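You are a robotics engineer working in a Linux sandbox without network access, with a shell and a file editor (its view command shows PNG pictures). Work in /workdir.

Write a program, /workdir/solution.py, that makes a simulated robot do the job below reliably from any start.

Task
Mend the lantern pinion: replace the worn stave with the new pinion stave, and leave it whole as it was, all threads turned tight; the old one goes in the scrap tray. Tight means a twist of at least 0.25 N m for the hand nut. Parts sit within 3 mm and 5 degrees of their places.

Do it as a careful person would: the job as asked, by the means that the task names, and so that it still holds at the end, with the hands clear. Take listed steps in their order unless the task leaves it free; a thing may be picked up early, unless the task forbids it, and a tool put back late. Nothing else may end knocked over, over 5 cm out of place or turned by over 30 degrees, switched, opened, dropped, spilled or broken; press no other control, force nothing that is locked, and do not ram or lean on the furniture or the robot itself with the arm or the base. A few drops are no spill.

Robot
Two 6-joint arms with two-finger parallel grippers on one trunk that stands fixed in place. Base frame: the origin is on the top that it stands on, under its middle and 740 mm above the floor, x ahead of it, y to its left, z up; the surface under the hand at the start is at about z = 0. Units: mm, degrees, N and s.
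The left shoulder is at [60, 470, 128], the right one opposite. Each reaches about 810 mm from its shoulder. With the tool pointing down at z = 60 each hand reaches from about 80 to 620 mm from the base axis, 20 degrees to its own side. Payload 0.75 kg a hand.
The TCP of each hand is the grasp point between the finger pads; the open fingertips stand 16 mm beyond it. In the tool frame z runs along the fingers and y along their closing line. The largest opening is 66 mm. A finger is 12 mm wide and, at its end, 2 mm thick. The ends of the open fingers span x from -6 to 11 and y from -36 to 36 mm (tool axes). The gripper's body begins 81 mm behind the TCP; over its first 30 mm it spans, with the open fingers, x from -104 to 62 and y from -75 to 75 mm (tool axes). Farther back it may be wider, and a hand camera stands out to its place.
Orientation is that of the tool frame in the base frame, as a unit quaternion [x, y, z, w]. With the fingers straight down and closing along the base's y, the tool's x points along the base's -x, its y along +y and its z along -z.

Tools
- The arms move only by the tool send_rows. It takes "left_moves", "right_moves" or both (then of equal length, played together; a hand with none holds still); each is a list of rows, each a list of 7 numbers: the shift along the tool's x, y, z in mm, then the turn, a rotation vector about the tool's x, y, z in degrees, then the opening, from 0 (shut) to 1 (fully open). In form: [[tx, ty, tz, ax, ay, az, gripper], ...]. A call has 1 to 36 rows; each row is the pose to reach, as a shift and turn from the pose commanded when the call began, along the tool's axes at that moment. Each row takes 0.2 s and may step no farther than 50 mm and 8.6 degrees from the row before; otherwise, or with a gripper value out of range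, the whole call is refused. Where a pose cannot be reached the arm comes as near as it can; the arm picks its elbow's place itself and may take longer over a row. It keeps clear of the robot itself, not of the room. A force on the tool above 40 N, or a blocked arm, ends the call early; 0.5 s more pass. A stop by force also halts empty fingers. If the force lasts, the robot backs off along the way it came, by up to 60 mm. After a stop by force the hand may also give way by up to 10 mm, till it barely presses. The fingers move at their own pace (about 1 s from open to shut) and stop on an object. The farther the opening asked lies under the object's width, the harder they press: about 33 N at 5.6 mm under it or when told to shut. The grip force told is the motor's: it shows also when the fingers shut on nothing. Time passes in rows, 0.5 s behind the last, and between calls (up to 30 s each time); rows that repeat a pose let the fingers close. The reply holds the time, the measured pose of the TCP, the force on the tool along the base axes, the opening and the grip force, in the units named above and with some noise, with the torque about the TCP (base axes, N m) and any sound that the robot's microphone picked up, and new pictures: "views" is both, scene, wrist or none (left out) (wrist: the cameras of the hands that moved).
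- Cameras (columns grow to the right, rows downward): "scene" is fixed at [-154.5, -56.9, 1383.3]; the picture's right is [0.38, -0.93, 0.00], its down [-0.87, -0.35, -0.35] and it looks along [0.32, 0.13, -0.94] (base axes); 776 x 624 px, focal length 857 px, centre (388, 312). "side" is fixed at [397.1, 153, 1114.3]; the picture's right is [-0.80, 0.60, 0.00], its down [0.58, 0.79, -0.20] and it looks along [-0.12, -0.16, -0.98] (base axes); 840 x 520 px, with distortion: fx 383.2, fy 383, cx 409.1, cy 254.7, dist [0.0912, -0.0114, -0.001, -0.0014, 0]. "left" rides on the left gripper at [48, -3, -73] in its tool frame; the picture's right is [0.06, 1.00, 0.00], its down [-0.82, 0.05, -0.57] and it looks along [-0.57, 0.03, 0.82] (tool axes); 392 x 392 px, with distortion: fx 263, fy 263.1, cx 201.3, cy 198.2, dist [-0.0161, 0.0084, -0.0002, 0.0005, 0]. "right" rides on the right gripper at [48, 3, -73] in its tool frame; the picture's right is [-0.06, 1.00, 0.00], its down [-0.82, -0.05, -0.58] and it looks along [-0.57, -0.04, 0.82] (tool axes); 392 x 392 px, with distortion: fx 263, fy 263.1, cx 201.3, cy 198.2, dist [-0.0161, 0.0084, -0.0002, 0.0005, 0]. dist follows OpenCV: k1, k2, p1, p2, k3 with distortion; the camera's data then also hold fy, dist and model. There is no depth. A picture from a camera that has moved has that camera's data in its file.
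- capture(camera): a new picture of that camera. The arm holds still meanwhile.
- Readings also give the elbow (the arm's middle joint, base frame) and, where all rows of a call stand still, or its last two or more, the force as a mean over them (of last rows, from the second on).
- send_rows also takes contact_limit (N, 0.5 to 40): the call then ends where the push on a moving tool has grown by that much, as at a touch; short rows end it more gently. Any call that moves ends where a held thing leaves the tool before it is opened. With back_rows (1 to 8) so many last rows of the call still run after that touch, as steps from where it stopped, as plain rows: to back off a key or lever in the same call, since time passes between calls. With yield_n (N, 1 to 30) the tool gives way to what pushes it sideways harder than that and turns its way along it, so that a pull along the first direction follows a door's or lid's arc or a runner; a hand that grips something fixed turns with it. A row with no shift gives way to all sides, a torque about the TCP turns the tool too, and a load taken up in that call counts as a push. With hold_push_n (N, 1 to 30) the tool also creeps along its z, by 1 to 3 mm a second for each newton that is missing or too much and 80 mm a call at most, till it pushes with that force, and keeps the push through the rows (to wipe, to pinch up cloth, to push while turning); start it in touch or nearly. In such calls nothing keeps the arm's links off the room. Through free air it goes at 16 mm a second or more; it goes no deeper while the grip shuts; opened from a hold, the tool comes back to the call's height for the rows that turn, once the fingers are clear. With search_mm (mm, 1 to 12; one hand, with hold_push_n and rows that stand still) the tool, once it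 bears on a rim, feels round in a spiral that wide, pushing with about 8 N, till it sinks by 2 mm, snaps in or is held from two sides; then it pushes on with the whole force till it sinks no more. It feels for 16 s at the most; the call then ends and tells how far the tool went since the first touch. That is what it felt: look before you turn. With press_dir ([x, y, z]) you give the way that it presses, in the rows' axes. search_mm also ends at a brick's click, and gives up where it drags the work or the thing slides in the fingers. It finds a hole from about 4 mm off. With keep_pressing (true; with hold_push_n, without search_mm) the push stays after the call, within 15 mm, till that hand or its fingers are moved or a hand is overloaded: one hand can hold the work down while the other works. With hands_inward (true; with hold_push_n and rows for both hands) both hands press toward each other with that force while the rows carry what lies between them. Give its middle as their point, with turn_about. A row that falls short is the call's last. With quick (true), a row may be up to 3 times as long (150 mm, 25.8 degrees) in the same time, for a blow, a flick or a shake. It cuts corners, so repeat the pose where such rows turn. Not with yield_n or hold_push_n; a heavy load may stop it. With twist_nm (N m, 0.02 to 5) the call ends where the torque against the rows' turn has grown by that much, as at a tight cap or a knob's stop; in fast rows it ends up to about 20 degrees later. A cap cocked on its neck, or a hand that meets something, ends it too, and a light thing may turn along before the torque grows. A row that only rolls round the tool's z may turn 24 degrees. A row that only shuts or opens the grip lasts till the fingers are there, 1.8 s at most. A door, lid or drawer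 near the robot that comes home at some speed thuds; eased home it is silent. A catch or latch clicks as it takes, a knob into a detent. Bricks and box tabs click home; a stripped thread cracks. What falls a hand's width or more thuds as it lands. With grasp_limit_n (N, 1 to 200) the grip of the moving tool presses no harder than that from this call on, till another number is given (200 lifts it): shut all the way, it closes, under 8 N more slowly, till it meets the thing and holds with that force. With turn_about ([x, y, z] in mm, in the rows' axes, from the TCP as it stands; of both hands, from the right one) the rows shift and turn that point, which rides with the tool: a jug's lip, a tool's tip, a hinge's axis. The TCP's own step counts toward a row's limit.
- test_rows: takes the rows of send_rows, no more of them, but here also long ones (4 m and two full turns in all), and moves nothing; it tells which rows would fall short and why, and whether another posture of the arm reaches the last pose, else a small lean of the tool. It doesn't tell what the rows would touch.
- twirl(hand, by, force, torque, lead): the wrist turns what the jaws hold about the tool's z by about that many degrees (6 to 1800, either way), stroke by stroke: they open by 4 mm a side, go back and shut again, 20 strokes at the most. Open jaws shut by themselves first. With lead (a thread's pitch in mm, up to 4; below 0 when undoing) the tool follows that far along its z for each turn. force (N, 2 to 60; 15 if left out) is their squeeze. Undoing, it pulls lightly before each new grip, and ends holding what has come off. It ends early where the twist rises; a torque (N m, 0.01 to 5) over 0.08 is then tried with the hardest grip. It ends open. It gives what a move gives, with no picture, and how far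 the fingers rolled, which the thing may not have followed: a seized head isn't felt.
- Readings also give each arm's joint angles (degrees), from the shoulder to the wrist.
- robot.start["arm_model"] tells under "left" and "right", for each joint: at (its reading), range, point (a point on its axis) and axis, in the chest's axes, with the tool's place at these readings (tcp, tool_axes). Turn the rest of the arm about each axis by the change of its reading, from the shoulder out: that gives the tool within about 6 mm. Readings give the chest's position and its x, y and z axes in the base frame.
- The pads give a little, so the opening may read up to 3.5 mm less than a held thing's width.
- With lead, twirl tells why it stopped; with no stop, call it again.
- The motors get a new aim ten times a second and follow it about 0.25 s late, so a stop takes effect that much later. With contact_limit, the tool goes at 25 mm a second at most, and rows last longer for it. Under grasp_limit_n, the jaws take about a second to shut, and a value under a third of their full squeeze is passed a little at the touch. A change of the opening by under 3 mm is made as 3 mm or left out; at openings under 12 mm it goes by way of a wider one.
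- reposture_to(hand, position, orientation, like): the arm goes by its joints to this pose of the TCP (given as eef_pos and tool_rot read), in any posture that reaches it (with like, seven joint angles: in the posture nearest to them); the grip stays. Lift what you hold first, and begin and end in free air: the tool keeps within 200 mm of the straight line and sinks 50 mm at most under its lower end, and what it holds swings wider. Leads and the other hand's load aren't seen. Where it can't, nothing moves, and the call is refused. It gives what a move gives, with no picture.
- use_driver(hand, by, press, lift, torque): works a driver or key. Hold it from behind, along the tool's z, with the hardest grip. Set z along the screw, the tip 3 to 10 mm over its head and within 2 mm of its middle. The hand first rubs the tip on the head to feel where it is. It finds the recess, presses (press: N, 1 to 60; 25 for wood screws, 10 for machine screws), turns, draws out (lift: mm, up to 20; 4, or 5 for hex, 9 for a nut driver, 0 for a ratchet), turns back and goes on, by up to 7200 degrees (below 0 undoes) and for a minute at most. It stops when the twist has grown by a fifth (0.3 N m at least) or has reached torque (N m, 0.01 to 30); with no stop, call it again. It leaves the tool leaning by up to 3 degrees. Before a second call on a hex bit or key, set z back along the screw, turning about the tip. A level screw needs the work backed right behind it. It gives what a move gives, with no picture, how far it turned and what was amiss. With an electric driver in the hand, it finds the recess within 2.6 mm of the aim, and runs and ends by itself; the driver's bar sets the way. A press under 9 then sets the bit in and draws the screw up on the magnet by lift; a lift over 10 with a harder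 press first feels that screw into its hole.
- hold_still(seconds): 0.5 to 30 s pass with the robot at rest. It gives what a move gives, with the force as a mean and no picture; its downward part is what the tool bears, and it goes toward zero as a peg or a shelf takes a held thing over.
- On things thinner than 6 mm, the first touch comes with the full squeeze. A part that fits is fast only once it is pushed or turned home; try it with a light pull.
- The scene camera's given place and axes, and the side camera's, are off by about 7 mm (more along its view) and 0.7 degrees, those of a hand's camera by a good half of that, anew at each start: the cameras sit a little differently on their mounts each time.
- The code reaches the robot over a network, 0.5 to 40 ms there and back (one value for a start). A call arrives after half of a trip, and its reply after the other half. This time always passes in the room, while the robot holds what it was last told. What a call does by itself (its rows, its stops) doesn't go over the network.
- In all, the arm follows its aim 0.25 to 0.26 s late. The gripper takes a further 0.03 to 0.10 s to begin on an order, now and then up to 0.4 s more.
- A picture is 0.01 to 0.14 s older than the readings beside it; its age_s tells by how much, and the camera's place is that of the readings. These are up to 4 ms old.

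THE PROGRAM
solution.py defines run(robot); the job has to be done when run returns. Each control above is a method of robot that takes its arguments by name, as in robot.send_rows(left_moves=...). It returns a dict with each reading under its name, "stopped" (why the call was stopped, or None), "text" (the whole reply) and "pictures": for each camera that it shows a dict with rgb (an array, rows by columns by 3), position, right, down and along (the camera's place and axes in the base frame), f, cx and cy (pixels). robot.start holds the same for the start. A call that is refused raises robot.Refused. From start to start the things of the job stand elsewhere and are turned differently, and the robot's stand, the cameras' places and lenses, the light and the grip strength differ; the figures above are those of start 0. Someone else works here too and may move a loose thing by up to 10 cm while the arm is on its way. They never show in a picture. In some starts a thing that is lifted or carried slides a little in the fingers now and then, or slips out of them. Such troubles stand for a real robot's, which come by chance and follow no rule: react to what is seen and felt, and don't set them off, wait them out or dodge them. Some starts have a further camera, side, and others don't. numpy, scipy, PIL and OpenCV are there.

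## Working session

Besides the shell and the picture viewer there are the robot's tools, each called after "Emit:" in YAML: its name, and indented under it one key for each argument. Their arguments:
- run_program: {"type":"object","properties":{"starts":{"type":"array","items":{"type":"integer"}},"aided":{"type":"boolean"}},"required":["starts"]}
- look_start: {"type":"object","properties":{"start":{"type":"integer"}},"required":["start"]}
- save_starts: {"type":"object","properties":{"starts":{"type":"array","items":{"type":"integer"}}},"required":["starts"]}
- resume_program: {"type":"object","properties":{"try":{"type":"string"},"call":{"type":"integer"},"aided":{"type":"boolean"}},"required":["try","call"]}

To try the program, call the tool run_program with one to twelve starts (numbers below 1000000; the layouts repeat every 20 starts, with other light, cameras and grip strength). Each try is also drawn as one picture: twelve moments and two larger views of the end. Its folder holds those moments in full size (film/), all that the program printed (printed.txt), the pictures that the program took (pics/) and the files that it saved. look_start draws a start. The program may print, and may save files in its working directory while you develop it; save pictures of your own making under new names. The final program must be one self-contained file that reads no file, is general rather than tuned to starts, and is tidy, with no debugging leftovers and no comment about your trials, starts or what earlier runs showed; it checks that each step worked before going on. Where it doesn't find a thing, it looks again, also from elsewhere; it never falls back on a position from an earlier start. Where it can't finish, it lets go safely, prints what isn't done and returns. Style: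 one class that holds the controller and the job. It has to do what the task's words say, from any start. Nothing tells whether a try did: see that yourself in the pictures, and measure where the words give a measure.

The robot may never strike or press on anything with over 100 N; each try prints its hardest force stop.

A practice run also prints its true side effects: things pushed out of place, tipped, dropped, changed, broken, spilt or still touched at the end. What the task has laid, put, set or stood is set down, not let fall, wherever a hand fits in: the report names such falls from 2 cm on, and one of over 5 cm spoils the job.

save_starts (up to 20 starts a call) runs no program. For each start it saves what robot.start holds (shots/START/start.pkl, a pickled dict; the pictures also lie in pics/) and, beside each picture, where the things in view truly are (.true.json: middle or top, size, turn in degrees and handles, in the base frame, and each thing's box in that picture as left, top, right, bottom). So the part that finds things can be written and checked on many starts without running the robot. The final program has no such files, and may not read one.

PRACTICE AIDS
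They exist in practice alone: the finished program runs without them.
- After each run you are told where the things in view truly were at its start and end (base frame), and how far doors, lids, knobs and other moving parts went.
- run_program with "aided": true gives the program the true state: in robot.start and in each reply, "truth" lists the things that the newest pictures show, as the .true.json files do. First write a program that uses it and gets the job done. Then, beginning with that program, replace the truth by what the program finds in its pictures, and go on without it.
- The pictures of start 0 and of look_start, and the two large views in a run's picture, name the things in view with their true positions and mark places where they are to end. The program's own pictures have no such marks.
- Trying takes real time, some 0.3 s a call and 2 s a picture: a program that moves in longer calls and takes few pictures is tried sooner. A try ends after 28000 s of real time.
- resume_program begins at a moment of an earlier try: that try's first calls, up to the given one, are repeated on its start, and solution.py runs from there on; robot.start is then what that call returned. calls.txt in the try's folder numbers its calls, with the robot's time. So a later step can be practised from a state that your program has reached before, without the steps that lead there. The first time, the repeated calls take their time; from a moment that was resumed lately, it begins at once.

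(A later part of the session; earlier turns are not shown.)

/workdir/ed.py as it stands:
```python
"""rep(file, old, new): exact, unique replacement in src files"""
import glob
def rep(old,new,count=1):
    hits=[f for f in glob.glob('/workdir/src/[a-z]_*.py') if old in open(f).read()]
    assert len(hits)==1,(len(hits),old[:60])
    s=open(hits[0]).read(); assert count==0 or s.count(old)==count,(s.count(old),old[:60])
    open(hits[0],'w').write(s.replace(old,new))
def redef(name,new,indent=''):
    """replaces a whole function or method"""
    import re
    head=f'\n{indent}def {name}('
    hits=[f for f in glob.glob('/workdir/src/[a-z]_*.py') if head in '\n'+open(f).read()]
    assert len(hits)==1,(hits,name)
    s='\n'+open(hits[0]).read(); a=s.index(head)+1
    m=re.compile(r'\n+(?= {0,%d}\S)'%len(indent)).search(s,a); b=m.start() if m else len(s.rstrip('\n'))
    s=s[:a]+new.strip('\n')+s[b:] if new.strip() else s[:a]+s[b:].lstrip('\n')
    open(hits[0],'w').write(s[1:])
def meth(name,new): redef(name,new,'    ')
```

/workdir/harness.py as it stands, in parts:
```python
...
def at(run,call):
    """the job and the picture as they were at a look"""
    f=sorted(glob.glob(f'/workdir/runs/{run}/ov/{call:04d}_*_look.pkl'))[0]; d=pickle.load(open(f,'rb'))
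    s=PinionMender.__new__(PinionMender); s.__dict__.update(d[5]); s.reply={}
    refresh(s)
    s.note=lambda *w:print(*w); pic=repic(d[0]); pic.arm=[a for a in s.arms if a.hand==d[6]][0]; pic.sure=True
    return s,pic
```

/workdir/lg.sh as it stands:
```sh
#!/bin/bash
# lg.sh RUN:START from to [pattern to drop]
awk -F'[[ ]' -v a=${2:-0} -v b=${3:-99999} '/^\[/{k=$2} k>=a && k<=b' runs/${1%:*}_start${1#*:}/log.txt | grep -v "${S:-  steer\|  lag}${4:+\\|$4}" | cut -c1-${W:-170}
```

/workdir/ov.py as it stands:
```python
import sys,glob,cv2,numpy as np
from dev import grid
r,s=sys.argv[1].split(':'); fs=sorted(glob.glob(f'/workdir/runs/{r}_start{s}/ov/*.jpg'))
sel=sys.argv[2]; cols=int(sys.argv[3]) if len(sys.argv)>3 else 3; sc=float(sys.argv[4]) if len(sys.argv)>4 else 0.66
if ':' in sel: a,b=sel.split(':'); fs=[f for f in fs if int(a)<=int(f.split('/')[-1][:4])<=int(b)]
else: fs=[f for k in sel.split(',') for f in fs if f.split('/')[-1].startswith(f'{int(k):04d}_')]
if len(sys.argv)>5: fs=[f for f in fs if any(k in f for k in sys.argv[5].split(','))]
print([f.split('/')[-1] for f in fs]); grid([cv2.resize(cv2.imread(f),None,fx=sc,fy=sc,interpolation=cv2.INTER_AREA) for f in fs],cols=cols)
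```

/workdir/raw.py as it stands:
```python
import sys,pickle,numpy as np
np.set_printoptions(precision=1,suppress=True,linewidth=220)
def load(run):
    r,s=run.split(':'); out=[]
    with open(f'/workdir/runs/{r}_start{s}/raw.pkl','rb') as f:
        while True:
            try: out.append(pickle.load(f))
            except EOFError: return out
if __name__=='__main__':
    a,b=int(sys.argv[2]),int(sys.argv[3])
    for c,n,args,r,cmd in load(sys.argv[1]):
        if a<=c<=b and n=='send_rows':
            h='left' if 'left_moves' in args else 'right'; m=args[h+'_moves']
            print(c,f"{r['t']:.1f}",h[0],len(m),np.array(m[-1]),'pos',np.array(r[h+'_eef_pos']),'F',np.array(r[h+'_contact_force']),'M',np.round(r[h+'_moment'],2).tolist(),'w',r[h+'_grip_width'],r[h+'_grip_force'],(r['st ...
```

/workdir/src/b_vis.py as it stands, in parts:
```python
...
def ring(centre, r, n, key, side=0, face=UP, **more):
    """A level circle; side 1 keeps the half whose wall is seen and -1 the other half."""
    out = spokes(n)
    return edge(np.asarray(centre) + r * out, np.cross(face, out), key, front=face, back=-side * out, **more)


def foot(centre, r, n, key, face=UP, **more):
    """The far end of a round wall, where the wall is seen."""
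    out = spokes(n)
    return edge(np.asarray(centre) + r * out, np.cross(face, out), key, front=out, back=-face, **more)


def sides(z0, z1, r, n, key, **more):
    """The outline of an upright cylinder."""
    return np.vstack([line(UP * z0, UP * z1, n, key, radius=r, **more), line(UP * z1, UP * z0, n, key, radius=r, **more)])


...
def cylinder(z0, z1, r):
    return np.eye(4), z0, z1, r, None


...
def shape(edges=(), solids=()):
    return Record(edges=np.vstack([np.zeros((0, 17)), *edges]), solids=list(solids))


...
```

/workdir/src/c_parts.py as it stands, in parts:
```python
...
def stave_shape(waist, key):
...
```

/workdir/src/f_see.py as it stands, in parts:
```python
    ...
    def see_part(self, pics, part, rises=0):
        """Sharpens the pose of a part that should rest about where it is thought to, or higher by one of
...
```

View /workdir/runs/026_start28/film.png

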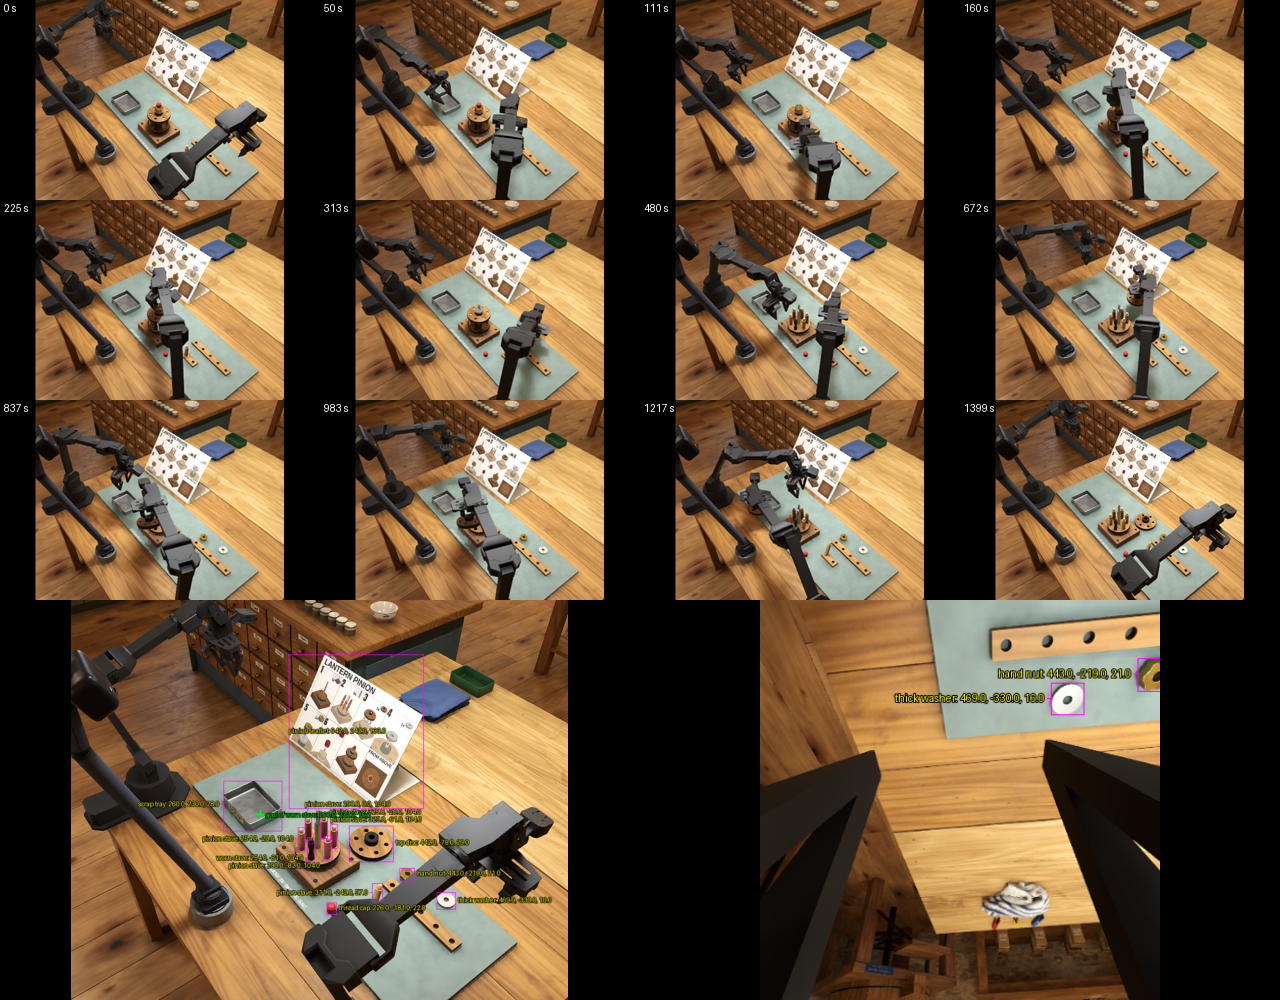

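```bash
cd /workdir && S=xx ./lg.sh 026:28 334 362 | cut -c1-150; python3 raw.py 026:28 335 362 | cut -c1-170; grep "^\[336\]\|^\[364\]" runs/026_start28/truth.txt
```

```text
[334 446s] look right 16 17 moved [0. 0. 0.] strain 0.2
[334 446s] held top disc (125, 156) (126, 156) False [-0.  -0.1  0.1] [ 0.1 -0.  -0.3] at [287.8 -36.4 222.4] 0.8 0.9
      true [290.0, -41.0, 239.0] yaw -90.0 tilt 1
[334 446s] chosen right [ 442. -125.   49.] yaw 42 lean 14 cost room ease [ 1.3 12.  39.2]
[334 446s] route right [ 442. -125.   81.] [ 0  9 16  1] [0. 0. 0.] [35. 21.] 18
[335 454s]   lag [-1.2 -1.5 -5.4] [-0.09  0.28  0.55  0.19 -0.36 -0.09] [-0.    0.71  0.5  -0.02 -0.45  0.05]
[336 455s] look right 4 4 moved [0. 0. 0.] strain 1.5
[336 455s] held top disc (138, 156) (138, 156) False [ 0.1  0.1 -0.1] [ 0.1 -0.1  0. ] at [ 440.  -126.5   38.2] 0.4 -25.2
      true [441.0, -131.0, 54.0] yaw -116.0 tilt 0
[336 455s]   steer [  1.5   1.6 -26.2] [ 0.2 -0.3  0. ] [1.7 1.7 4.4] [-0.03 -0.59 -0.33  0.1   0.35 -0.13]
[337 457s]   steer [  1.5   1.5 -22.6] [ 0.3 -0.4  0. ] [-2.3 -2.5  2.7] [-0.02 -0.78 -0.12  0.14  0.47 -0.15]
[338 458s]   steer [  0.5   0.7 -18.9] [ 0.3 -0.4 -0.1] [-6.6 -6.   2.4] [-0.01 -0.83 -0.09  0.15  0.5  -0.28]
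[339 458s]   steer [ -0.9  -0.6 -18.8] [-0.  -0.1 -0.1] [-2.1 -1.7  6.1] [-0.   -1.06 -0.42  0.2   0.6  -0.31]
[340 459s]   steer [ -2.2  -2.1 -17.4] [-0.3  0.2 -0.2] [1.6 2.6 9.2] [ 0.07 -1.17 -0.7   0.18  0.58 -0.37]
[341 460s]   steer [ -2.8  -3.6 -14.9] [-0.7  0.8 -0.6] [ 7.9  9.7 10.6] [ 0.17 -1.08 -1.05  0.23  0.16 -0.75]
[342 461s]   steer [ 0.4  0.3 -8.2] [-0.3  0.2 -0.3] [3.9 5.9 8.9] [ 0.26 -0.94 -0.77  0.01  0.12 -0.39]
[343 461s]   steer [-0.4 -0.6 -8. ] [-0.6  0.5 -0.3] [ 6.3  8.3 13.8] [ 0.29 -1.26 -0.87  0.05  0.12 -0.4 ]
[344 462s]   steer [-1.2 -1.6 -7.5] [-1.   0.7 -0.2] [ 5.   7.5 15.7] [ 0.29 -1.5  -1.04  0.17  0.16 -0.34]
[345 463s]   steer [-1.2 -1.6 -7.4] [-0.9  0.7 -0.2] [-1.8 -0.1 13. ] [ 0.37 -1.99 -0.8   0.24 -0.18 -0.32]
[346 464s]   steer [-1.1 -1.5 -7.3] [-0.8  0.8 -0.3] [-4.2 -2.6 14.3] [ 0.44 -2.42 -0.79  0.17 -0.3  -0.33]
[347 464s]   steer [-1.1 -1.5 -7.4] [-0.8  0.7 -0.3] [-9.4 -4.9 18.3] [ 0.52 -2.9  -0.73  0.26 -0.35 -0.3 ]
[347 464s]   steer [ 0.  0. 30.] [0. 0. 0.] [-9.4 -4.9 18.3] [ 0.52 -2.9  -0.73  0.26 -0.35 -0.3 ]
[348 465s]   steer [-0.   0.1 30.1] [-0. -0. -0.] [-10.9  -5.5  12.6] [ 0.47 -2.67 -0.48  0.31 -0.82 -0.36]
[349 466s]   steer [ 0.1  0.2 30.1] [ 0.3 -0.3 -0.1] [-10.2  -5.1  10.5] [ 0.46 -2.22 -0.68  0.26 -0.67 -0.45]
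[350 467s]   steer [ 0.7  1.  30. ] [ 0.5 -0.5 -0.2] [-7.5 -4.1  8. ] [ 0.42 -2.   -0.5   0.26 -0.77 -0.5 ]
[351 467s]   steer [ 1.6  2.  30.2] [ 0.8 -0.8 -0.2] [-8.3 -6.1  6.4] [ 0.39 -1.8  -0.28  0.19 -0.79 -0.54]
[352 468s]   steer [ 2.   2.6 30.2] [ 1.  -1.  -0.2] [-8.3 -6.5  5. ] [ 0.37 -1.34 -0.57  0.1  -0.08 -0.43]
[353 469s]   steer [ 2.   2.6 30.3] [ 1.  -1.  -0.2] [-0.1  1.6  8. ] [ 0.35 -0.93 -0.73  0.07  0.41 -0.43]
[354 470s]   steer [ 0.9  1.6 30.6] [ 0.7 -0.7 -0.1] [5.9 7.1 7.8] [ 0.3  -0.56 -0.73  0.06  0.29 -0.45]
[355 470s]   steer [ 0.8  1.6 30.5] [ 0.7 -0.7 -0.1] [-4.6 -3.1  0.6] [ 0.36 -0.3  -0.58 -0.23  0.12 -0.18]
[356 471s]   steer [ 0.9  1.7 30.6] [ 0.7 -0.7 -0.1] [2.9 4.3 1.1] [ 0.2  -0.02 -0.48  0.11  0.03 -0.46]
[357 472s]   steer [ 1.4  2.1 30.5] [ 0.9 -0.8  0.1] [-3.5 -2.3 -3.4] [ 0.11  0.23 -0.39  0.22  0.11 -0.42]
[358 473s]   steer [ 1.4  2.5 30.4] [ 1.  -0.8  0.5] [ 4.8  4.9 -0.8] [ 0.11  0.62 -0.55 -0.03  0.54  0.08]
[359 473s]   steer [ 1.   2.2 30.6] [ 0.9 -0.7  0.4] [ 7.   6.6 -2.2] [ 0.09  1.01 -0.63 -0.15  0.7   0.11]
[360 474s]   steer [ 1.7  1.5 30.7] [ 0.7 -0.9  0.3] [ 1.6  1.6 -7. ] [ 0.15  1.25 -0.44 -0.18  0.58  0.08]
[361 475s]   steer [ 1.6  1.5 30.7] [ 0.7 -0.9  0.3] [ 4.8  5.  -5.5] [-0.01  1.5  -0.32  0.22  0.51 -0.23]
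[362 476s]   steer [ 1.6  2.2 30.5] [ 1.  -0.7  0.4] [ -0.4  -1.2 -10. ] [-0.07  1.73 -0.2   0.16  0.56 -0.21]
[362 476s] TROUBLE something is in the way of the top disc
[362 476s] MARK t1 call 362
[362 476s] chosen left [185. -37. 214.] yaw -76 lean 15 cost room ease [ 1.  25.  45.2]
[362 476s] route left [185. -37. 214.] [0 1] [0.] [37. 40.] 1
335 454.5 r 23 [  74.9 -161.5  190.8    5.9    3.5   23.9    0. ] pos [ 442.1 -129.1   73. ] F [2.7 3.  3.2] M [-0.35, 0.2, -0.03] w 34.7 29.1 
336 455.3 r 1 [0. 0. 0. 0. 0. 0. 0.] pos [ 442.  -129.2   72.7] F [1.7 1.7 4.4] M [-0.32, 0.22, -0.01] w 34.7 29.1 
337 456.9 r 1 [-0.6  0.1  4.3  0.   0.   0.   0. ] pos [ 442.1 -129.    69.1] F [-2.3 -2.5  2.7] M [-0.32, 0.21, -0.02] w 34.7 28.9 
338 457.6 r 1 [-0.5  0.1  4.2  0.   0.   0.   0. ] pos [ 443.  -128.1   65.3] F [-6.6 -6.   2.4] M [-0.46, 0.25, -0.09] w 34.7 29.0 
339 458.4 r 1 [0.9 0.  3.9 0.  0.  0.  0. ] pos [ 444.2 -127.    65.2] F [-2.1 -1.7  6.1] M [-0.57, 0.25, -0.09] w 34.7 29.0 
340 459.1 r 1 [0.9 0.  3.9 0.  0.  0.  0. ] pos [ 445.2 -125.6   63.8] F [1.6 2.6 9.2] M [-0.63, 0.23, -0.05] w 34.7 28.9 
341 459.9 r 1 [ 3.  -0.   3.4  0.   0.   0.   0. ] pos [ 445.4 -124.2   61.3] F [ 7.9  9.7 10.6] M [-0.59, 0.13, -0.02] w 34.9 28.7 
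342 460.6 r 1 [ 3.9 -0.7  3.1 -0.3  0.3  0.1  0. ] pos [ 442.5 -127.8   54.6] F [3.9 5.9 8.9] M [-0.36, 0.1, 0.03] w 34.9 29.0 
343 461.4 r 1 [0.9 0.  3.6 0.  0.  0.  0. ] pos [ 443.  -127.1   54.3] F [ 6.3  8.3 13.8] M [-0.41, 0.1, 0.01] w 34.9 28.6 
344 462.1 r 1 [0.9 0.  3.5 0.  0.  0.  0. ] pos [ 443.7 -126.2   53.8] F [ 5.   7.5 15.7] M [-0.34, 0.09, 0.05] w 34.9 29.0 
345 462.9 r 1 [ 1.2 -0.8  3.2  0.1  0.6 -0.   0. ] pos [ 443.7 -126.2   53.7] F [-1.8 -0.1 13. ] M [0.16, -0.15, -0.02] w 34.9 28.9 
346 463.6 r 1 [ 2.  -0.2  3.6  0.1  0.6 -0.   0. ] pos [ 443.6 -126.2   53.7] F [-4.2 -2.6 14.3] M [0.28, -0.28, 0.02] w 34.9 29.5 
347 464.4 r 1 [ 1.4 -0.7  3.8  0.   0.6 -0.   0. ] pos [ 443.7 -126.2   53.7] F [-9.4 -4.9 18.3] M [0.04, -0.39, -0.03] w 34.9 29.1 
348 465.1 r 1 [-0.8 -0.  -2.9  0.   0.   0.   0. ] pos [ 443.7 -126.3   53.6] F [-10.9  -5.5  12.6] M [0.23, -0.56, -0.06] w 34.9 29.1 
349 465.9 r 1 [-0.8 -0.  -2.9  0.   0.   0.   0. ] pos [ 443.8 -126.3   53.6] F [-10.2  -5.1  10.5] M [0.27, -0.57, -0.03] w 34.9 29.3 
350 466.6 r 1 [-0.7 -0.  -2.9  0.   0.   0.   0. ] pos [ 443.3 -127.    53.7] F [-7.5 -4.1  8. ] M [0.31, -0.58, 0.02] w 34.9 29.2 
351 467.4 r 1 [-1.   0.  -2.8  0.   0.   0.   0. ] pos [ 442.7 -127.9   53.6] F [-8.3 -6.1  6.4] M [0.41, -0.54, 0.06] w 34.9 29.0 
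352 468.1 r 1 [-1.5  0.2 -2.7 -0.  -0.6  0.   0. ] pos [ 442.5 -128.3   53.6] F [-8.3 -6.5  5. ] M [0.44, -0.4, 0.13] w 34.9 28.8 
353 468.9 r 1 [-1.9  0.2 -2.6 -0.  -0.7  0.   0. ] pos [ 442.5 -128.3   53.5] F [-0.1  1.6  8. ] M [-0.14, 0.02, 0.01] w 34.7 29.0 
354 469.6 r 1 [-1.9  0.2 -2.6 -0.  -0.7  0.   0. ] pos [ 443.3 -127.5   53.2] F [5.9 7.1 7.8] M [-0.38, 0.14, 0.04] w 34.9 28.8 
355 470.3 r 1 [-1.2  0.  -2.8 -0.3 -0.2  0.1  0. ] pos [ 443.4 -127.5   53.2] F [-4.6 -3.1  0.6] M [0.28, -0.47, 0.09] w 34.7 29.5 
356 471.1 r 1 [-1.2  0.4 -2.8  0.2 -0.3 -0.1  0. ] pos [ 443.3 -127.6   53.2] F [2.9 4.3 1.1] M [-0.01, -0.2, 0.06] w 34.7 29.5 
357 471.8 r 1 [-1.3  0.4 -2.8  0.2 -0.3 -0.1  0. ] pos [ 442.9 -127.9   53.3] F [-3.5 -2.3 -3.4] M [0.48, -0.34, 0.08] w 34.7 28.3 
358 472.6 r 1 [-1.5  0.2 -2.7 -0.1 -0.6  0.   0. ] pos [ 442.9 -128.3   53.4] F [ 4.8  4.9 -0.8] M [-0.12, 0.21, 0.01] w 34.7 29.0 
359 473.3 r 1 [-1.7  0.4 -2.7 -0.1 -0.6  0.   0. ] pos [ 443.2 -128.    53.2] F [ 7.   6.6 -2.2] M [-0.22, 0.27, -0.03] w 34.7 29.2 
360 474.1 r 1 [-1.6  0.2 -2.7 -0.3 -0.3  0.1  0. ] pos [ 442.6 -127.4   53. ] F [ 1.6  1.6 -7. ] M [0.15, -0.35, 0.04] w 34.7 29.2 
361 474.8 r 1 [-1.5  0.1 -2.7  0.3 -0.3 -0.1  0. ] pos [ 442.7 -127.4   53.1] F [ 4.8  5.  -5.5] M [-0.05, -0.04, 0.01] w 34.7 28.9 
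362 475.6 r 1 [-1.5  0.2 -2.7  0.3 -0.3 -0.1  0. ] pos [ 442.7 -127.9   53.3] F [ -0.4  -1.2 -10. ] M [0.3, -0.24, 0.02] w 34.7 28.9 
[336] pinion stave [300.0, -245.0, 55.0] -90.0 0; pinion stave [290.0, -81.0, 104.0] -90.0 0; pinion stave [325.0, -61.0, 104.0] -90.0 0; pinion stave [325.0, -20.0, 104.0] -90.0 0; pinion stave [290.0, 0.0, 104.0] -90.0 0; pinion stave [254.0, -20.0, 104.0] -90.0 0; top disc [441.0, -131.0, 54.0] -116.0 0; thick washer [469.0, -330.0, 16.0] -138.0 0; hand nut [448.0, -195.0, 21.0] 149.0 0; thread cap [226.0, -181.0, 22.0] -97.0 0; worn stave [254.0, -61.0, 104.0] -90.0 0; pinion repair board [345.0, -40.0, 12.0] -90.0 0; pinion stand [290.0, -40.0, 109.0] -90.0 0; scrap tray [260.0, 230.0, 28.0] -90.0 0; pinion leaflet [642.0, 242.0, 133.0] -88.0 0
[364] pinion stave [300.0, -245.0, 55.0] -90.0 0; pinion stave [290.0, -81.0, 104.0] -90.0 0; pinion stave [325.0, -61.0, 104.0] -90.0 0; pinion stave [325.0, -20.0, 104.0] -90.0 0; pinion stave [290.0, 0.0, 104.0] -90.0 0; pinion stave [254.0, -20.0, 104.0] -90.0 0; top disc [442.0, -130.0, 38.0] -116.0 6; thick washer [469.0, -330.0, 16.0] -138.0 0; hand nut [443.0, -219.0, 21.0] 151.0 0; thread cap [226.0, -181.0, 22.0] -97.0 0; worn stave [254.0, -61.0, 104.0] -90.0 0; pinion repair board [345.0, -40.0, 12.0] -90.0 0; pinion stand [290.0, -40.0, 109.0] -90.0 0; scrap tray [260.0, 230.0, 28.0] -90.0 0; pinion leaflet [642.0, 242.0, 133.0] -88.0 0
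```

```bash
cd /workdir && cat > hist.py <<'E'
import sys,re
# hist.py RUN:START name : changes of a thing's true place
r,s=sys.argv[1].split(':'); last=None
for l in open(f'/workdir/runs/{r}_start{s}/truth.txt'):
    c=l.split(']')[0][1:]
    v=[x.strip() for x in l.split('] ',1)[1].split(';') if sys.argv[2] in x]
    if v and v!=last: print(c,v)
    if v: last=v
E
python3 hist.py 026:28 "hand nut" | tail -8; ./lg.sh 026:28 215 283 "  look" | cut -c1-150; cat runs/026_start28/printed.txt | head -3
```

```text
144 ['hand nut [290.0, -40.0, 194.0] -78.0 0']
156 ['hand nut [290.0, -40.0, 195.0] -139.0 0']
167 ['hand nut [290.0, -41.0, 195.0] 161.0 0']
194 ['hand nut [288.0, -41.0, 232.0] 161.0 1']
196 ['hand nut [460.0, -247.0, 51.0] 150.0 2']
223 ['hand nut [463.0, -249.0, 21.0] 149.0 0']
285 ['hand nut [448.0, -195.0, 21.0] 149.0 0']
364 ['hand nut [443.0, -219.0, 21.0] 151.0 0']
[223 335s] look right 9 9 moved [0. 0. 0.] strain 2.3
[223 335s] part hand nut 73 105 [-0.4 -0.6  1.6] [ 0.1  0.  -0.2] [ 463.1 -244.4   13.6]
      true [463.0, -249.0, 21.0] yaw 149.0 tilt 0
[223 335s] MARK 4 call 223
[223 335s] chosen right [288. -36. 187.] yaw 68 lean 14 cost room ease [ 0.3  8.  42.9]
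[223 335s] route right [288. -36. 232.] [ 0 27  1] [0. 0.] [14. 28.] 17
[225 342s] look right 164 175 moved [-0.12  0.02  0.04] strain 0.5
[225 342s] part washer 67 74 [ 0.1  0.1 -0.1] [-0.   0.   0.1] [287.9 -36.  167.9]
      true [290.0, -40.0, 172.0] yaw -90.0 tilt 0
[233 348s] look right 157 172 moved [0.16 0.11 0.01] strain 0.6
[233 348s] part washer 67 75 [ 0.1  0.1 -0. ] [0. 0. 0.] [287.9 -36.  167.8]
      true [290.0, -40.0, 172.0] yaw -90.0 tilt 0
[259 368s] look right 154 164 moved [-0.08  0.01  0.04] strain 0.3
[259 368s] held washer (66, 69) (67, 69) False [0.  0.  0.4] [-0.1  0.1  0. ] at [287.1 -35.8 219.1] 0.2 0.9
      true [289.0, -40.0, 223.0] yaw -90.0 tilt 0
[259 368s] chosen right [ 467. -324.   31.] yaw 20 lean 14 cost room ease [-1.3 12.  27.4]
[259 368s] route right [ 467. -324.   63.] [ 0  2 22  1] [0. 0. 0.] [20. 14.] 34
[261 382s] look right 0 0 moved [0. 0. 0.] strain 0.0
[261 382s] held washer (21, 68) (73, 75) True [ 0.2  0.3 -4.6] [ 1.9 -1.3  0.1] at [ 467.2 -322.2   37.9] 2.1 -47.0
      true [467.0, -327.0, 40.0] yaw -138.0 tilt 2
[283 400s] look right 6 6 moved [0. 0. 0.] strain 2.6
[283 400s] part washer 80 85 [-0.2 -0.   1.8] [ 0.2 -0.2  0. ] [ 469.3 -324.9   13.8]
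      true [469.0, -330.0, 16.0] yaw -138.0 tilt 0
[283 400s] MARK 5 call 283
[283 400s] chosen right [288. -36. 170.] yaw 68 lean 14 cost room ease [ 0.3  8.  39.3]
[283 400s] route right [288. -36. 215.] [ 0  6 27  1] [0. 0. 0.] [ 8. 26.] 20
Trouble: something is in the way of the top disc.
  at call 362
No view from there, as the left hand finds no room.
```

```bash
cd /workdir && ./lg.sh 026:29 358 385 | cut -c1-150; python3 hist.py 026:29 "worn" | head -5; python3 ov.py 026:29 366:369 3 1.0 part
```

```text
[360 465s] look right 13 13 moved [0. 0. 0.] strain 2.0
[360 465s] part top disc 207 211 [-0.9 -0.2  1.2] [-0.   0.1 -0.1] [ 444.1 -132.9   13.2]
      true [444.0, -127.0, 29.0] yaw -116.0 tilt 0
[360 465s] MARK 6 call 360
[360 465s] route left [237.  75. 250.] [0 1] [0.] [38. 40.] 1
[362 469s] look left 573 632 moved [ 0.25 -0.01 -0.16] strain 0.7
[362 469s] route right [ 228. -159.  250.] [0 1] [0.] [22. 40.] 1
[364 474s] look right 509 564 moved [ 0.01 -0.06 -0.13] strain 0.7
[364 474s] shades [1.03 1.08 1.2  0.24 1.04 0.96]
[364 474s] MARK 7 call 364
[364 474s] route right [ 180. -248.  230.] [0 1] [0.] [40. 40.] 1
[366 477s] look right 463 518 moved [ 0.11 -0.16 -0.2 ] strain 1.0
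[366 477s] chosen left [250. -65. 136.] yaw 0 lean 45 cost room ease [ 3.5  8.  30.2]
[366 477s] route left [250. -65. 181.] [0 1] [0.] [40. 19.] 1
[368 483s] look left 242 261 moved [ 0.3  -0.22 -0.12] strain 0.5
[368 483s] part worn stave 18 35 [0.2 0.1 0.5] [0.  0.1 0. ] [255.  -64.9  61.5]
      true [254.0, -61.0, 104.0] yaw -90.0 tilt 0
[368 483s] TROUBLE the worn stave isn't where it was
[368 483s] MARK t1 call 368
[376 489s] route left [351. 470. 330.] [0 7 1] [0. 0.] [23. 40.] 17
[377 498s] chosen right [ 190. -185.  269.] yaw 64 lean 15 cost room ease [ 1. 25. 44.]
[377 498s] route right [ 190. -185.  269.] [0 1] [0.] [40. 40.] 1
[379 501s] look right 460 534 moved [-0.01 -0.13 -0.07] strain 0.8
[379 501s] spy worn stave True 44 53 credit [0.81] [  0.    0.    1.  254.8 -64.5  61.3]
[379 501s] spy worn stave False 5 38 credit [0.06] [   0.     0.     1.   391.2 -225.1   13.1]
[379 501s] spy worn stave False 28 39 credit [0.67] [  0.5   0.9   0.  241.9 -87.5  82.3]
[379 501s] chosen right [232. -72. 197.] yaw 24 lean 0 cost room ease [ 2.  25.  35.5]
[379 501s] route right [232. -72. 197.] [0 1] [0.] [40. 40.] 1
[381 516s] look right 401 467 moved [-0.2   0.31 -0.05] strain 0.8
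[381 516s] spy worn stave True 40 53 credit [0.67 0.81] [ -0.   -0.    1.  255.  -65.   61.1]
[381 516s] spy worn stave False 11 32 credit [0.23 0.28] [  0.9   0.4   0.  226.6 -77.8  82.7]
[381 516s] found worn stave True [  0.    0.    1.  254.9 -65.   61. ]
      true [254.0, -61.0, 104.0] yaw -90.0 tilt 0
[381 516s] route right [ 180. -248.  230.] [0 1] [0.] [40. 40.] 1
[383 520s] look right 462 518 moved [ 0.26 -0.03  0.03] strain 0.8
[383 520s] chosen left [250. -65. 136.] yaw 0 lean 45 cost room ease [ 3.5  8.  30.2]
[383 520s] route left [250. -65. 181.] [ 0 26  1] [0.  1.6] [40. 21.] 27
[385 531s] look left 226 256 moved [-0.04 -0.1   0.11] strain 0.4
[385 531s] part worn stave 21 36 [ 0.2  0.  -0.4] [-0.   0.1  0. ] [255.1 -65.   60.6]
      true [254.0, -61.0, 104.0] yaw -90.0 tilt 0
2 ['worn stave [254.0, -61.0, 104.0] -90.0 0']
45 ['worn stave [255.0, -60.0, 104.0] -90.0 0']
99 ['worn stave [255.0, -61.0, 104.0] -90.0 0']
129 ['worn stave [254.0, -61.0, 104.0] -90.0 0']
154 ['worn stave [255.0, -61.0, 104.0] -90.0 0']
['0368_099_part.jpg']
```

```bash
cd /workdir && cat ov.py; grep -h "part worn stave" runs/026_*/log.txt | cut -c1-90; python3 - <<'E'
import glob,cv2,numpy as np
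ims=[]
for r in ['29','33','39','30','21','34']:
    n=[l.split()[0][1:] for l in open(f'/workdir/runs/026_start{r}/log.txt') if 'part worn stave' in l][0]
    f=sorted(glob.glob(f'/workdir/runs/026_start{r}/ov/{int(n):04d}_*_part.jpg'))[0]
    ims.append(cv2.imread(f)[200:650,180:620])
cv2.imwrite('/workdir/view/m.png',np.vstack([np.hstack(ims[:3]),np.hstack(ims[3:])]))
E
```

```text
import sys,glob,cv2,numpy as np
from dev import grid
r,s=sys.argv[1].split(':'); fs=sorted(glob.glob(f'/workdir/runs/{r}_start{s}/ov/*.jpg'))
sel=sys.argv[2]; cols=int(sys.argv[3]) if len(sys.argv)>3 else 3; sc=float(sys.argv[4]) if len(sys.argv)>4 else 0.66
if ':' in sel: a,b=sel.split(':'); fs=[f for f in fs if int(a)<=int(f.split('/')[-1][:4])<=int(b)]
else: fs=[f for k in sel.split(',') for f in fs if f.split('/')[-1].startswith(f'{int(k):04d}_')]
if len(sys.argv)>5: fs=[f for f in fs if any(k in f for k in sys.argv[5].split(','))]
print([f.split('/')[-1] for f in fs]); grid([cv2.resize(cv2.imread(f),None,fx=sc,fy=sc,interpolation=cv2.INTER_AREA) for f in fs],cols=cols)
[384 502s] part worn stave 24 39 [ 0.1 -0.1 -0.3] [0.  0.1 0. ] [250.2 -62.7  60.7]
[390 507s] part worn stave 31 45 [ 0.3 -0.   0.4] [0.  0.1 0. ] [250.3 -62.7  61.1]
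[359 474s] part worn stave 20 34 [ 0.2 -0.  -0.2] [0.  0.1 0. ] [250.5 -59.2  60.8]
[363 477s] part worn stave 26 40 [ 0.1 -0.1  0. ] [0.  0.1 0. ] [250.4 -59.2  60.8]
[368 483s] part worn stave 18 35 [0.2 0.1 0.5] [0.  0.1 0. ] [255.  -64.9  61.5]
[385 531s] part worn stave 21 36 [ 0.2  0.  -0.4] [-0.   0.1  0. ] [255.1 -65.   60.6]
[388 534s] part worn stave 25 38 [ 0.2  0.1 -0.1] [-0.   0.1  0. ] [255.1 -65.   60.5]
[374 492s] part worn stave 22 37 [ 0.1  0.1 -0.2] [-0.1  0.1 -0. ] [ 255.8 -111.2   60.8]
[382 498s] part worn stave 24 42 [ 0.2 -0.  -0.1] [-0.   0.1  0. ] [ 255.8 -111.3   60.7]
[393 518s] part worn stave 20 34 [ 0.2  0.  -0.4] [-0.   0.1  0. ] [248.1  37.9  60.6]
[399 523s] part worn stave 28 42 [0.2 0.  0.1] [-0.   0.1  0. ] [248.2  37.9  60.7]
[374 488s] part worn stave 21 34 [ 0.1 -0.  -0.2] [0.  0.1 0. ] [ 254.2 -116.1   60.8]
[377 490s] part worn stave 26 40 [ 0.1 -0.  -0. ] [-0.   0.1  0. ] [ 254.2 -116.1   60.8]
[350 477s] part worn stave 20 33 [ 0.1  0.1 -0.3] [-0.   0.1  0. ] [248.8 -15.   60.7]
[357 483s] part worn stave 28 41 [0.2 0.  0. ] [-0.   0.1  0. ] [248.8 -15.   60.7]
```

View /workdir/view/m.png

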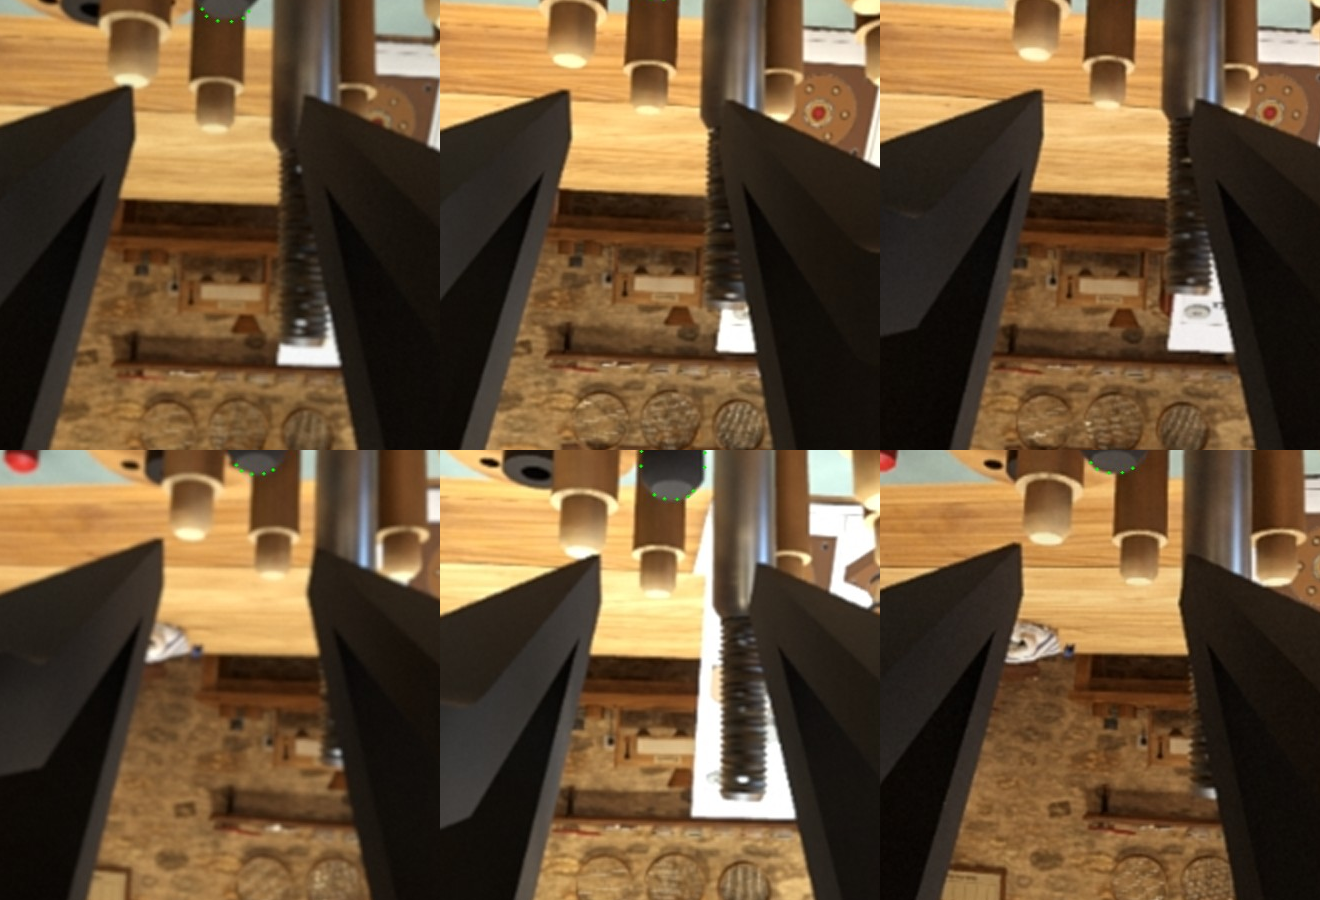

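```bash
cd /workdir && python3 - <<'E'
import glob,cv2,numpy as np
ims=[]
for r in ['29','33','21']:
  for k in (0,-1):
    n=[l.split()[0][1:] for l in open(f'/workdir/runs/026_start{r}/log.txt') if 'part worn stave' in l][k]
    f=sorted(glob.glob(f'/workdir/runs/026_start{r}/ov/{int(n):04d}_*_part.jpg'))[0]
    ims.append(cv2.imread(f)[0:400,250:550])
cv2.imwrite('/workdir/view/m.png',cv2.resize(np.vstack([np.hstack(ims[0::2]),np.hstack(ims[1::2])]),None,fx=1.3,fy=1.3))
E
```

```text
(no output)
```

View /workdir/view/m.png

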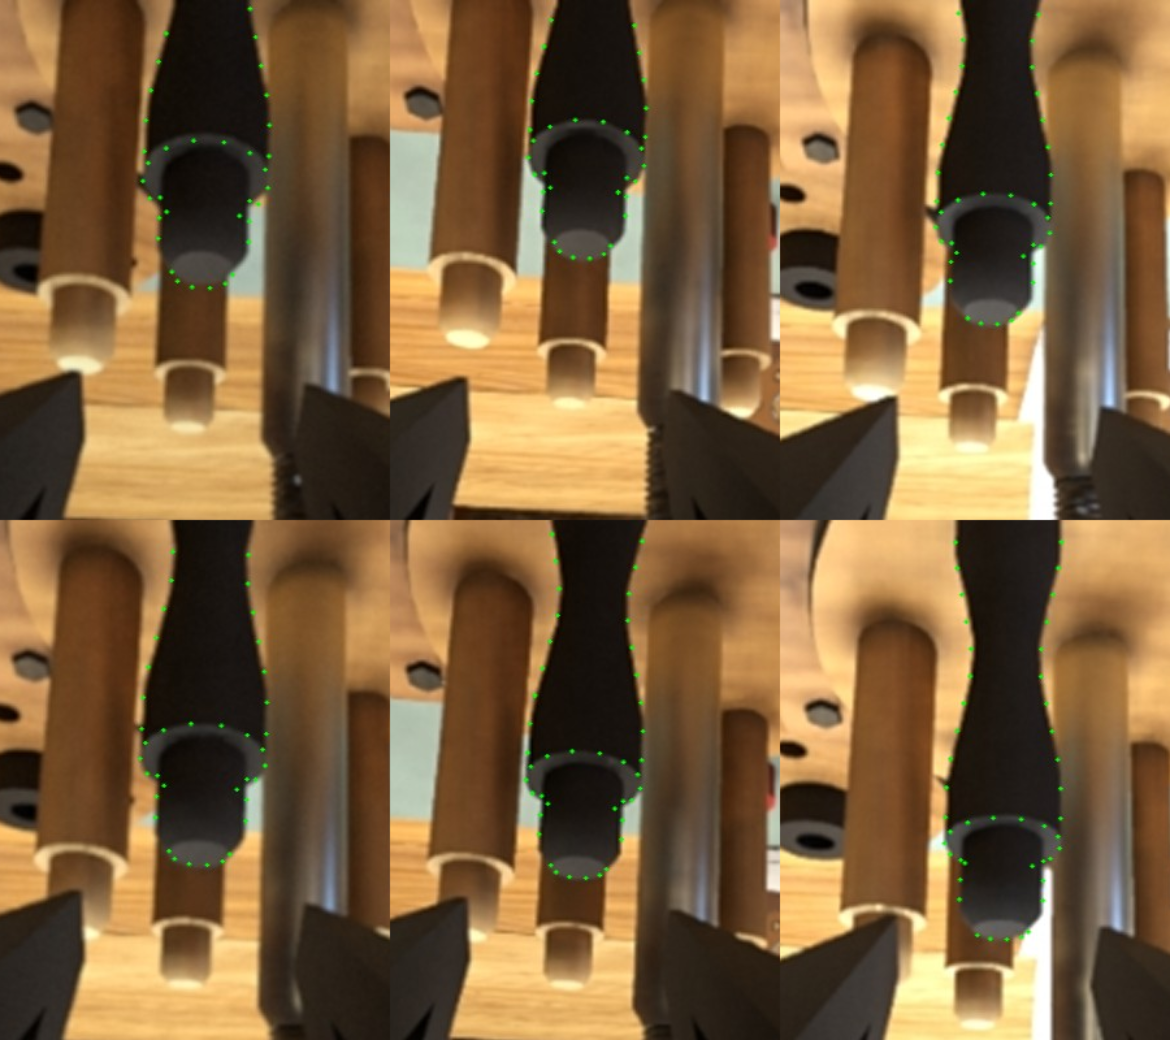

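```bash
cd /workdir && cp -r src old/src_026 && python3 - <<'E'
from ed import *
redef('stave_shape','''def stave_shape(waist, key):
    heights = np.linspace(16, 70, 16)
    radii = np.interp(np.abs(heights - 43), [0, 19], [waist, 8.45])
    return shape(
        [*[sides(z - 2, z + 2, r, 1, key) for z, r in zip(heights, radii)], sides(3, 12, 6, 3, key), sides(74, 83, 6, 3, key),
         foot(UP * 13, 8.45, 14, key), ring(UP * 73, 8.45, 14, key, side=-1), ring(UP * 73, 8.45, 14, ANY, side=1),
         ring(UP * 86, 4, 10, key, side=-1), foot(UP * 86, 4, 10, key, face=-UP), foot(NONE, 4, 10, key)],
        [cylinder(2, 84, min(waist, 6)), cylinder(13, 73, waist), cylinder(13, 25, 8.5), cylinder(61, 73, 8.5)])
''')
E
cat > t12.py <<'E'
from harness import *
for r in ['29','33','39','30','21','34','25']:
    for l in open(f'/workdir/runs/026_start{r}/log.txt'):
        if 'part worn stave' in l:
            n=int(l.split()[0][1:]); s,pic=at(f'026_start{r}',n); s.keep=lambda *a:None
            print(r,l[:40],end=' '); s.see_part([pic],s.parts['worn stave'])
E
python3 t12.py | cut -c1-120; for k in "thread cap" "hand nut" washer "top disc" "new stave" "scrap tray"; do echo "== $k"; grep -h "\] part $k" runs/026_*/log.txt | sed -E "s/^.*part $k ([0-9]+) ([0-9]+).*/\1 \2/" | awk '{printf "%.2f %d %d\n",$1/$2,$1,$2}' | sort -n | head -8 | tr '\n' ';'; echo;  grep -h "\] held $k" runs/026_*/log.txt | sed -E "s/^.*held $k \(([0-9]+), ([0-9]+)\) \(([0-9]+), ([0-9]+)\).*/\1 \2 \3 \4/" | awk '{a=$1/($2+0.01); b=$3/($4+0.01); printf "%.2f %d %d\n",(a>b?a:b),$3,$4}' | sort -n | head -8 | tr '\n' ';'; echo; done
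```

```text
29 [368 483s] part worn stave 18 35 [0.2 0. part worn stave 28 38 [ 0.2  0.1 -0.5] [-0.   0.1  0.1] [255.1 -65.   60.5]
29 [385 531s] part worn stave 21 36 [ 0.2   part worn stave 31 40 [ 0.2  0.  -0.4] [-0.   0.1  0. ] [255.1 -65.   60.6]
29 [388 534s] part worn stave 25 38 [ 0.2   part worn stave 36 44 [ 0.3  0.1 -0.1] [-0.   0.2  0. ] [255.2 -65.   60.5]
33 [393 518s] part worn stave 20 34 [ 0.2   part worn stave 30 38 [ 0.2  0.  -0.4] [-0.   0.1  0. ] [248.2  37.9  60.6]
33 [399 523s] part worn stave 28 42 [0.2 0. part worn stave 38 48 [ 0.3  0.  -0. ] [0.  0.2 0.1] [248.3  37.9  60.6]
39 [350 477s] part worn stave 20 33 [ 0.1   part worn stave 30 37 [ 0.2  0.1 -0.3] [-0.   0.1  0. ] [248.8 -15.   60.7]
39 [357 483s] part worn stave 28 41 [0.2 0. part worn stave 42 47 [ 0.2  0.1 -0.1] [-0.   0.1  0. ] [248.9 -15.   60.6]
30 [374 492s] part worn stave 22 37 [ 0.1   part worn stave 33 43 [ 0.1  0.1 -0.2] [-0.  0. -0.] [ 255.8 -111.2   60.8]
30 [382 498s] part worn stave 24 42 [ 0.2 - part worn stave 34 48 [ 0.2 -0.  -0.2] [0.  0.1 0. ] [ 255.9 -111.3   60.7]
21 [384 502s] part worn stave 24 39 [ 0.1 - part worn stave 33 43 [ 0.2 -0.  -0.3] [0.1 0.1 0. ] [250.2 -62.7  60.7]
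21 [390 507s] part worn stave 31 45 [ 0.3 - part worn stave 45 53 [ 0.3 -0.1  0. ] [0.  0.1 0. ] [250.4 -62.7  60.8]
34 [374 488s] part worn stave 21 34 [ 0.1 - part worn stave 31 38 [ 0.1 -0.1 -0.2] [-0.   0.1  0. ] [ 254.2 -116.1   60.
34 [377 490s] part worn stave 26 40 [ 0.1 - part worn stave 38 46 [ 0.2  0.  -0.1] [0.  0.1 0. ] [ 254.3 -116.    60.8]
25 [359 474s] part worn stave 20 34 [ 0.2 - part worn stave 30 38 [ 0.2 -0.  -0.3] [0.  0.1 0. ] [250.5 -59.1  60.7]
25 [363 477s] part worn stave 26 40 [ 0.1 - part worn stave 37 44 [ 0.2 -0.1 -0. ] [0.  0.1 0. ] [250.5 -59.2  60.8]
== thread cap
0.71 96 136;0.72 51 71;0.72 51 71;0.72 98 136;0.76 54 71;0.77 105 136;0.77 55 71;0.79 108 136;
0.69 74 108;0.72 76 106;0.72 78 108;0.72 78 108;0.74 81 110;0.74 81 110;0.75 79 105;0.77 83 108;
== hand nut
0.57 62 108;0.62 118 191;0.62 60 96;0.62 92 149;0.63 119 189;0.63 62 98;0.63 64 102;0.64 65 102;
0.64 119 186;0.65 122 188;0.66 123 187;0.66 125 189;0.68 130 192;0.70 130 189;0.71 133 188;0.71 53 75;
== washer
0.79 122 155;0.84 129 154;0.85 62 73;0.85 64 75;0.86 63 73;0.87 135 155;0.87 65 75;0.87 75 86;
0.75 103 138;0.81 110 136;0.86 115 133;0.86 118 138;0.87 119 138;0.88 122 139;0.88 122 139;0.90 120 133;
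== top disc
0.77 313 406;0.78 324 413;0.79 329 418;0.79 331 417;0.79 336 423;0.79 336 424;0.83 345 417;0.85 158 185;
0.57 90 157;0.63 209 330;0.64 216 335;0.67 220 329;0.70 184 264;0.71 235 332;0.71 238 335;0.72 186 257;
== new stave
0.69 35 51;0.71 36 51;0.71 37 52;0.75 38 51;0.81 44 54;0.84 90 107;0.85 46 54;0.85 91 107;
0.75 62 83;0.78 29 37;0.79 57 80;0.79 69 88;0.80 65 81;0.80 67 84;0.80 69 86;0.81 30 37;
== scrap tray
0.67 67 100;0.68 63 93;0.68 68 100;0.72 71 98;0.75 77 103;0.77 79 103;0.77 79 103;
```

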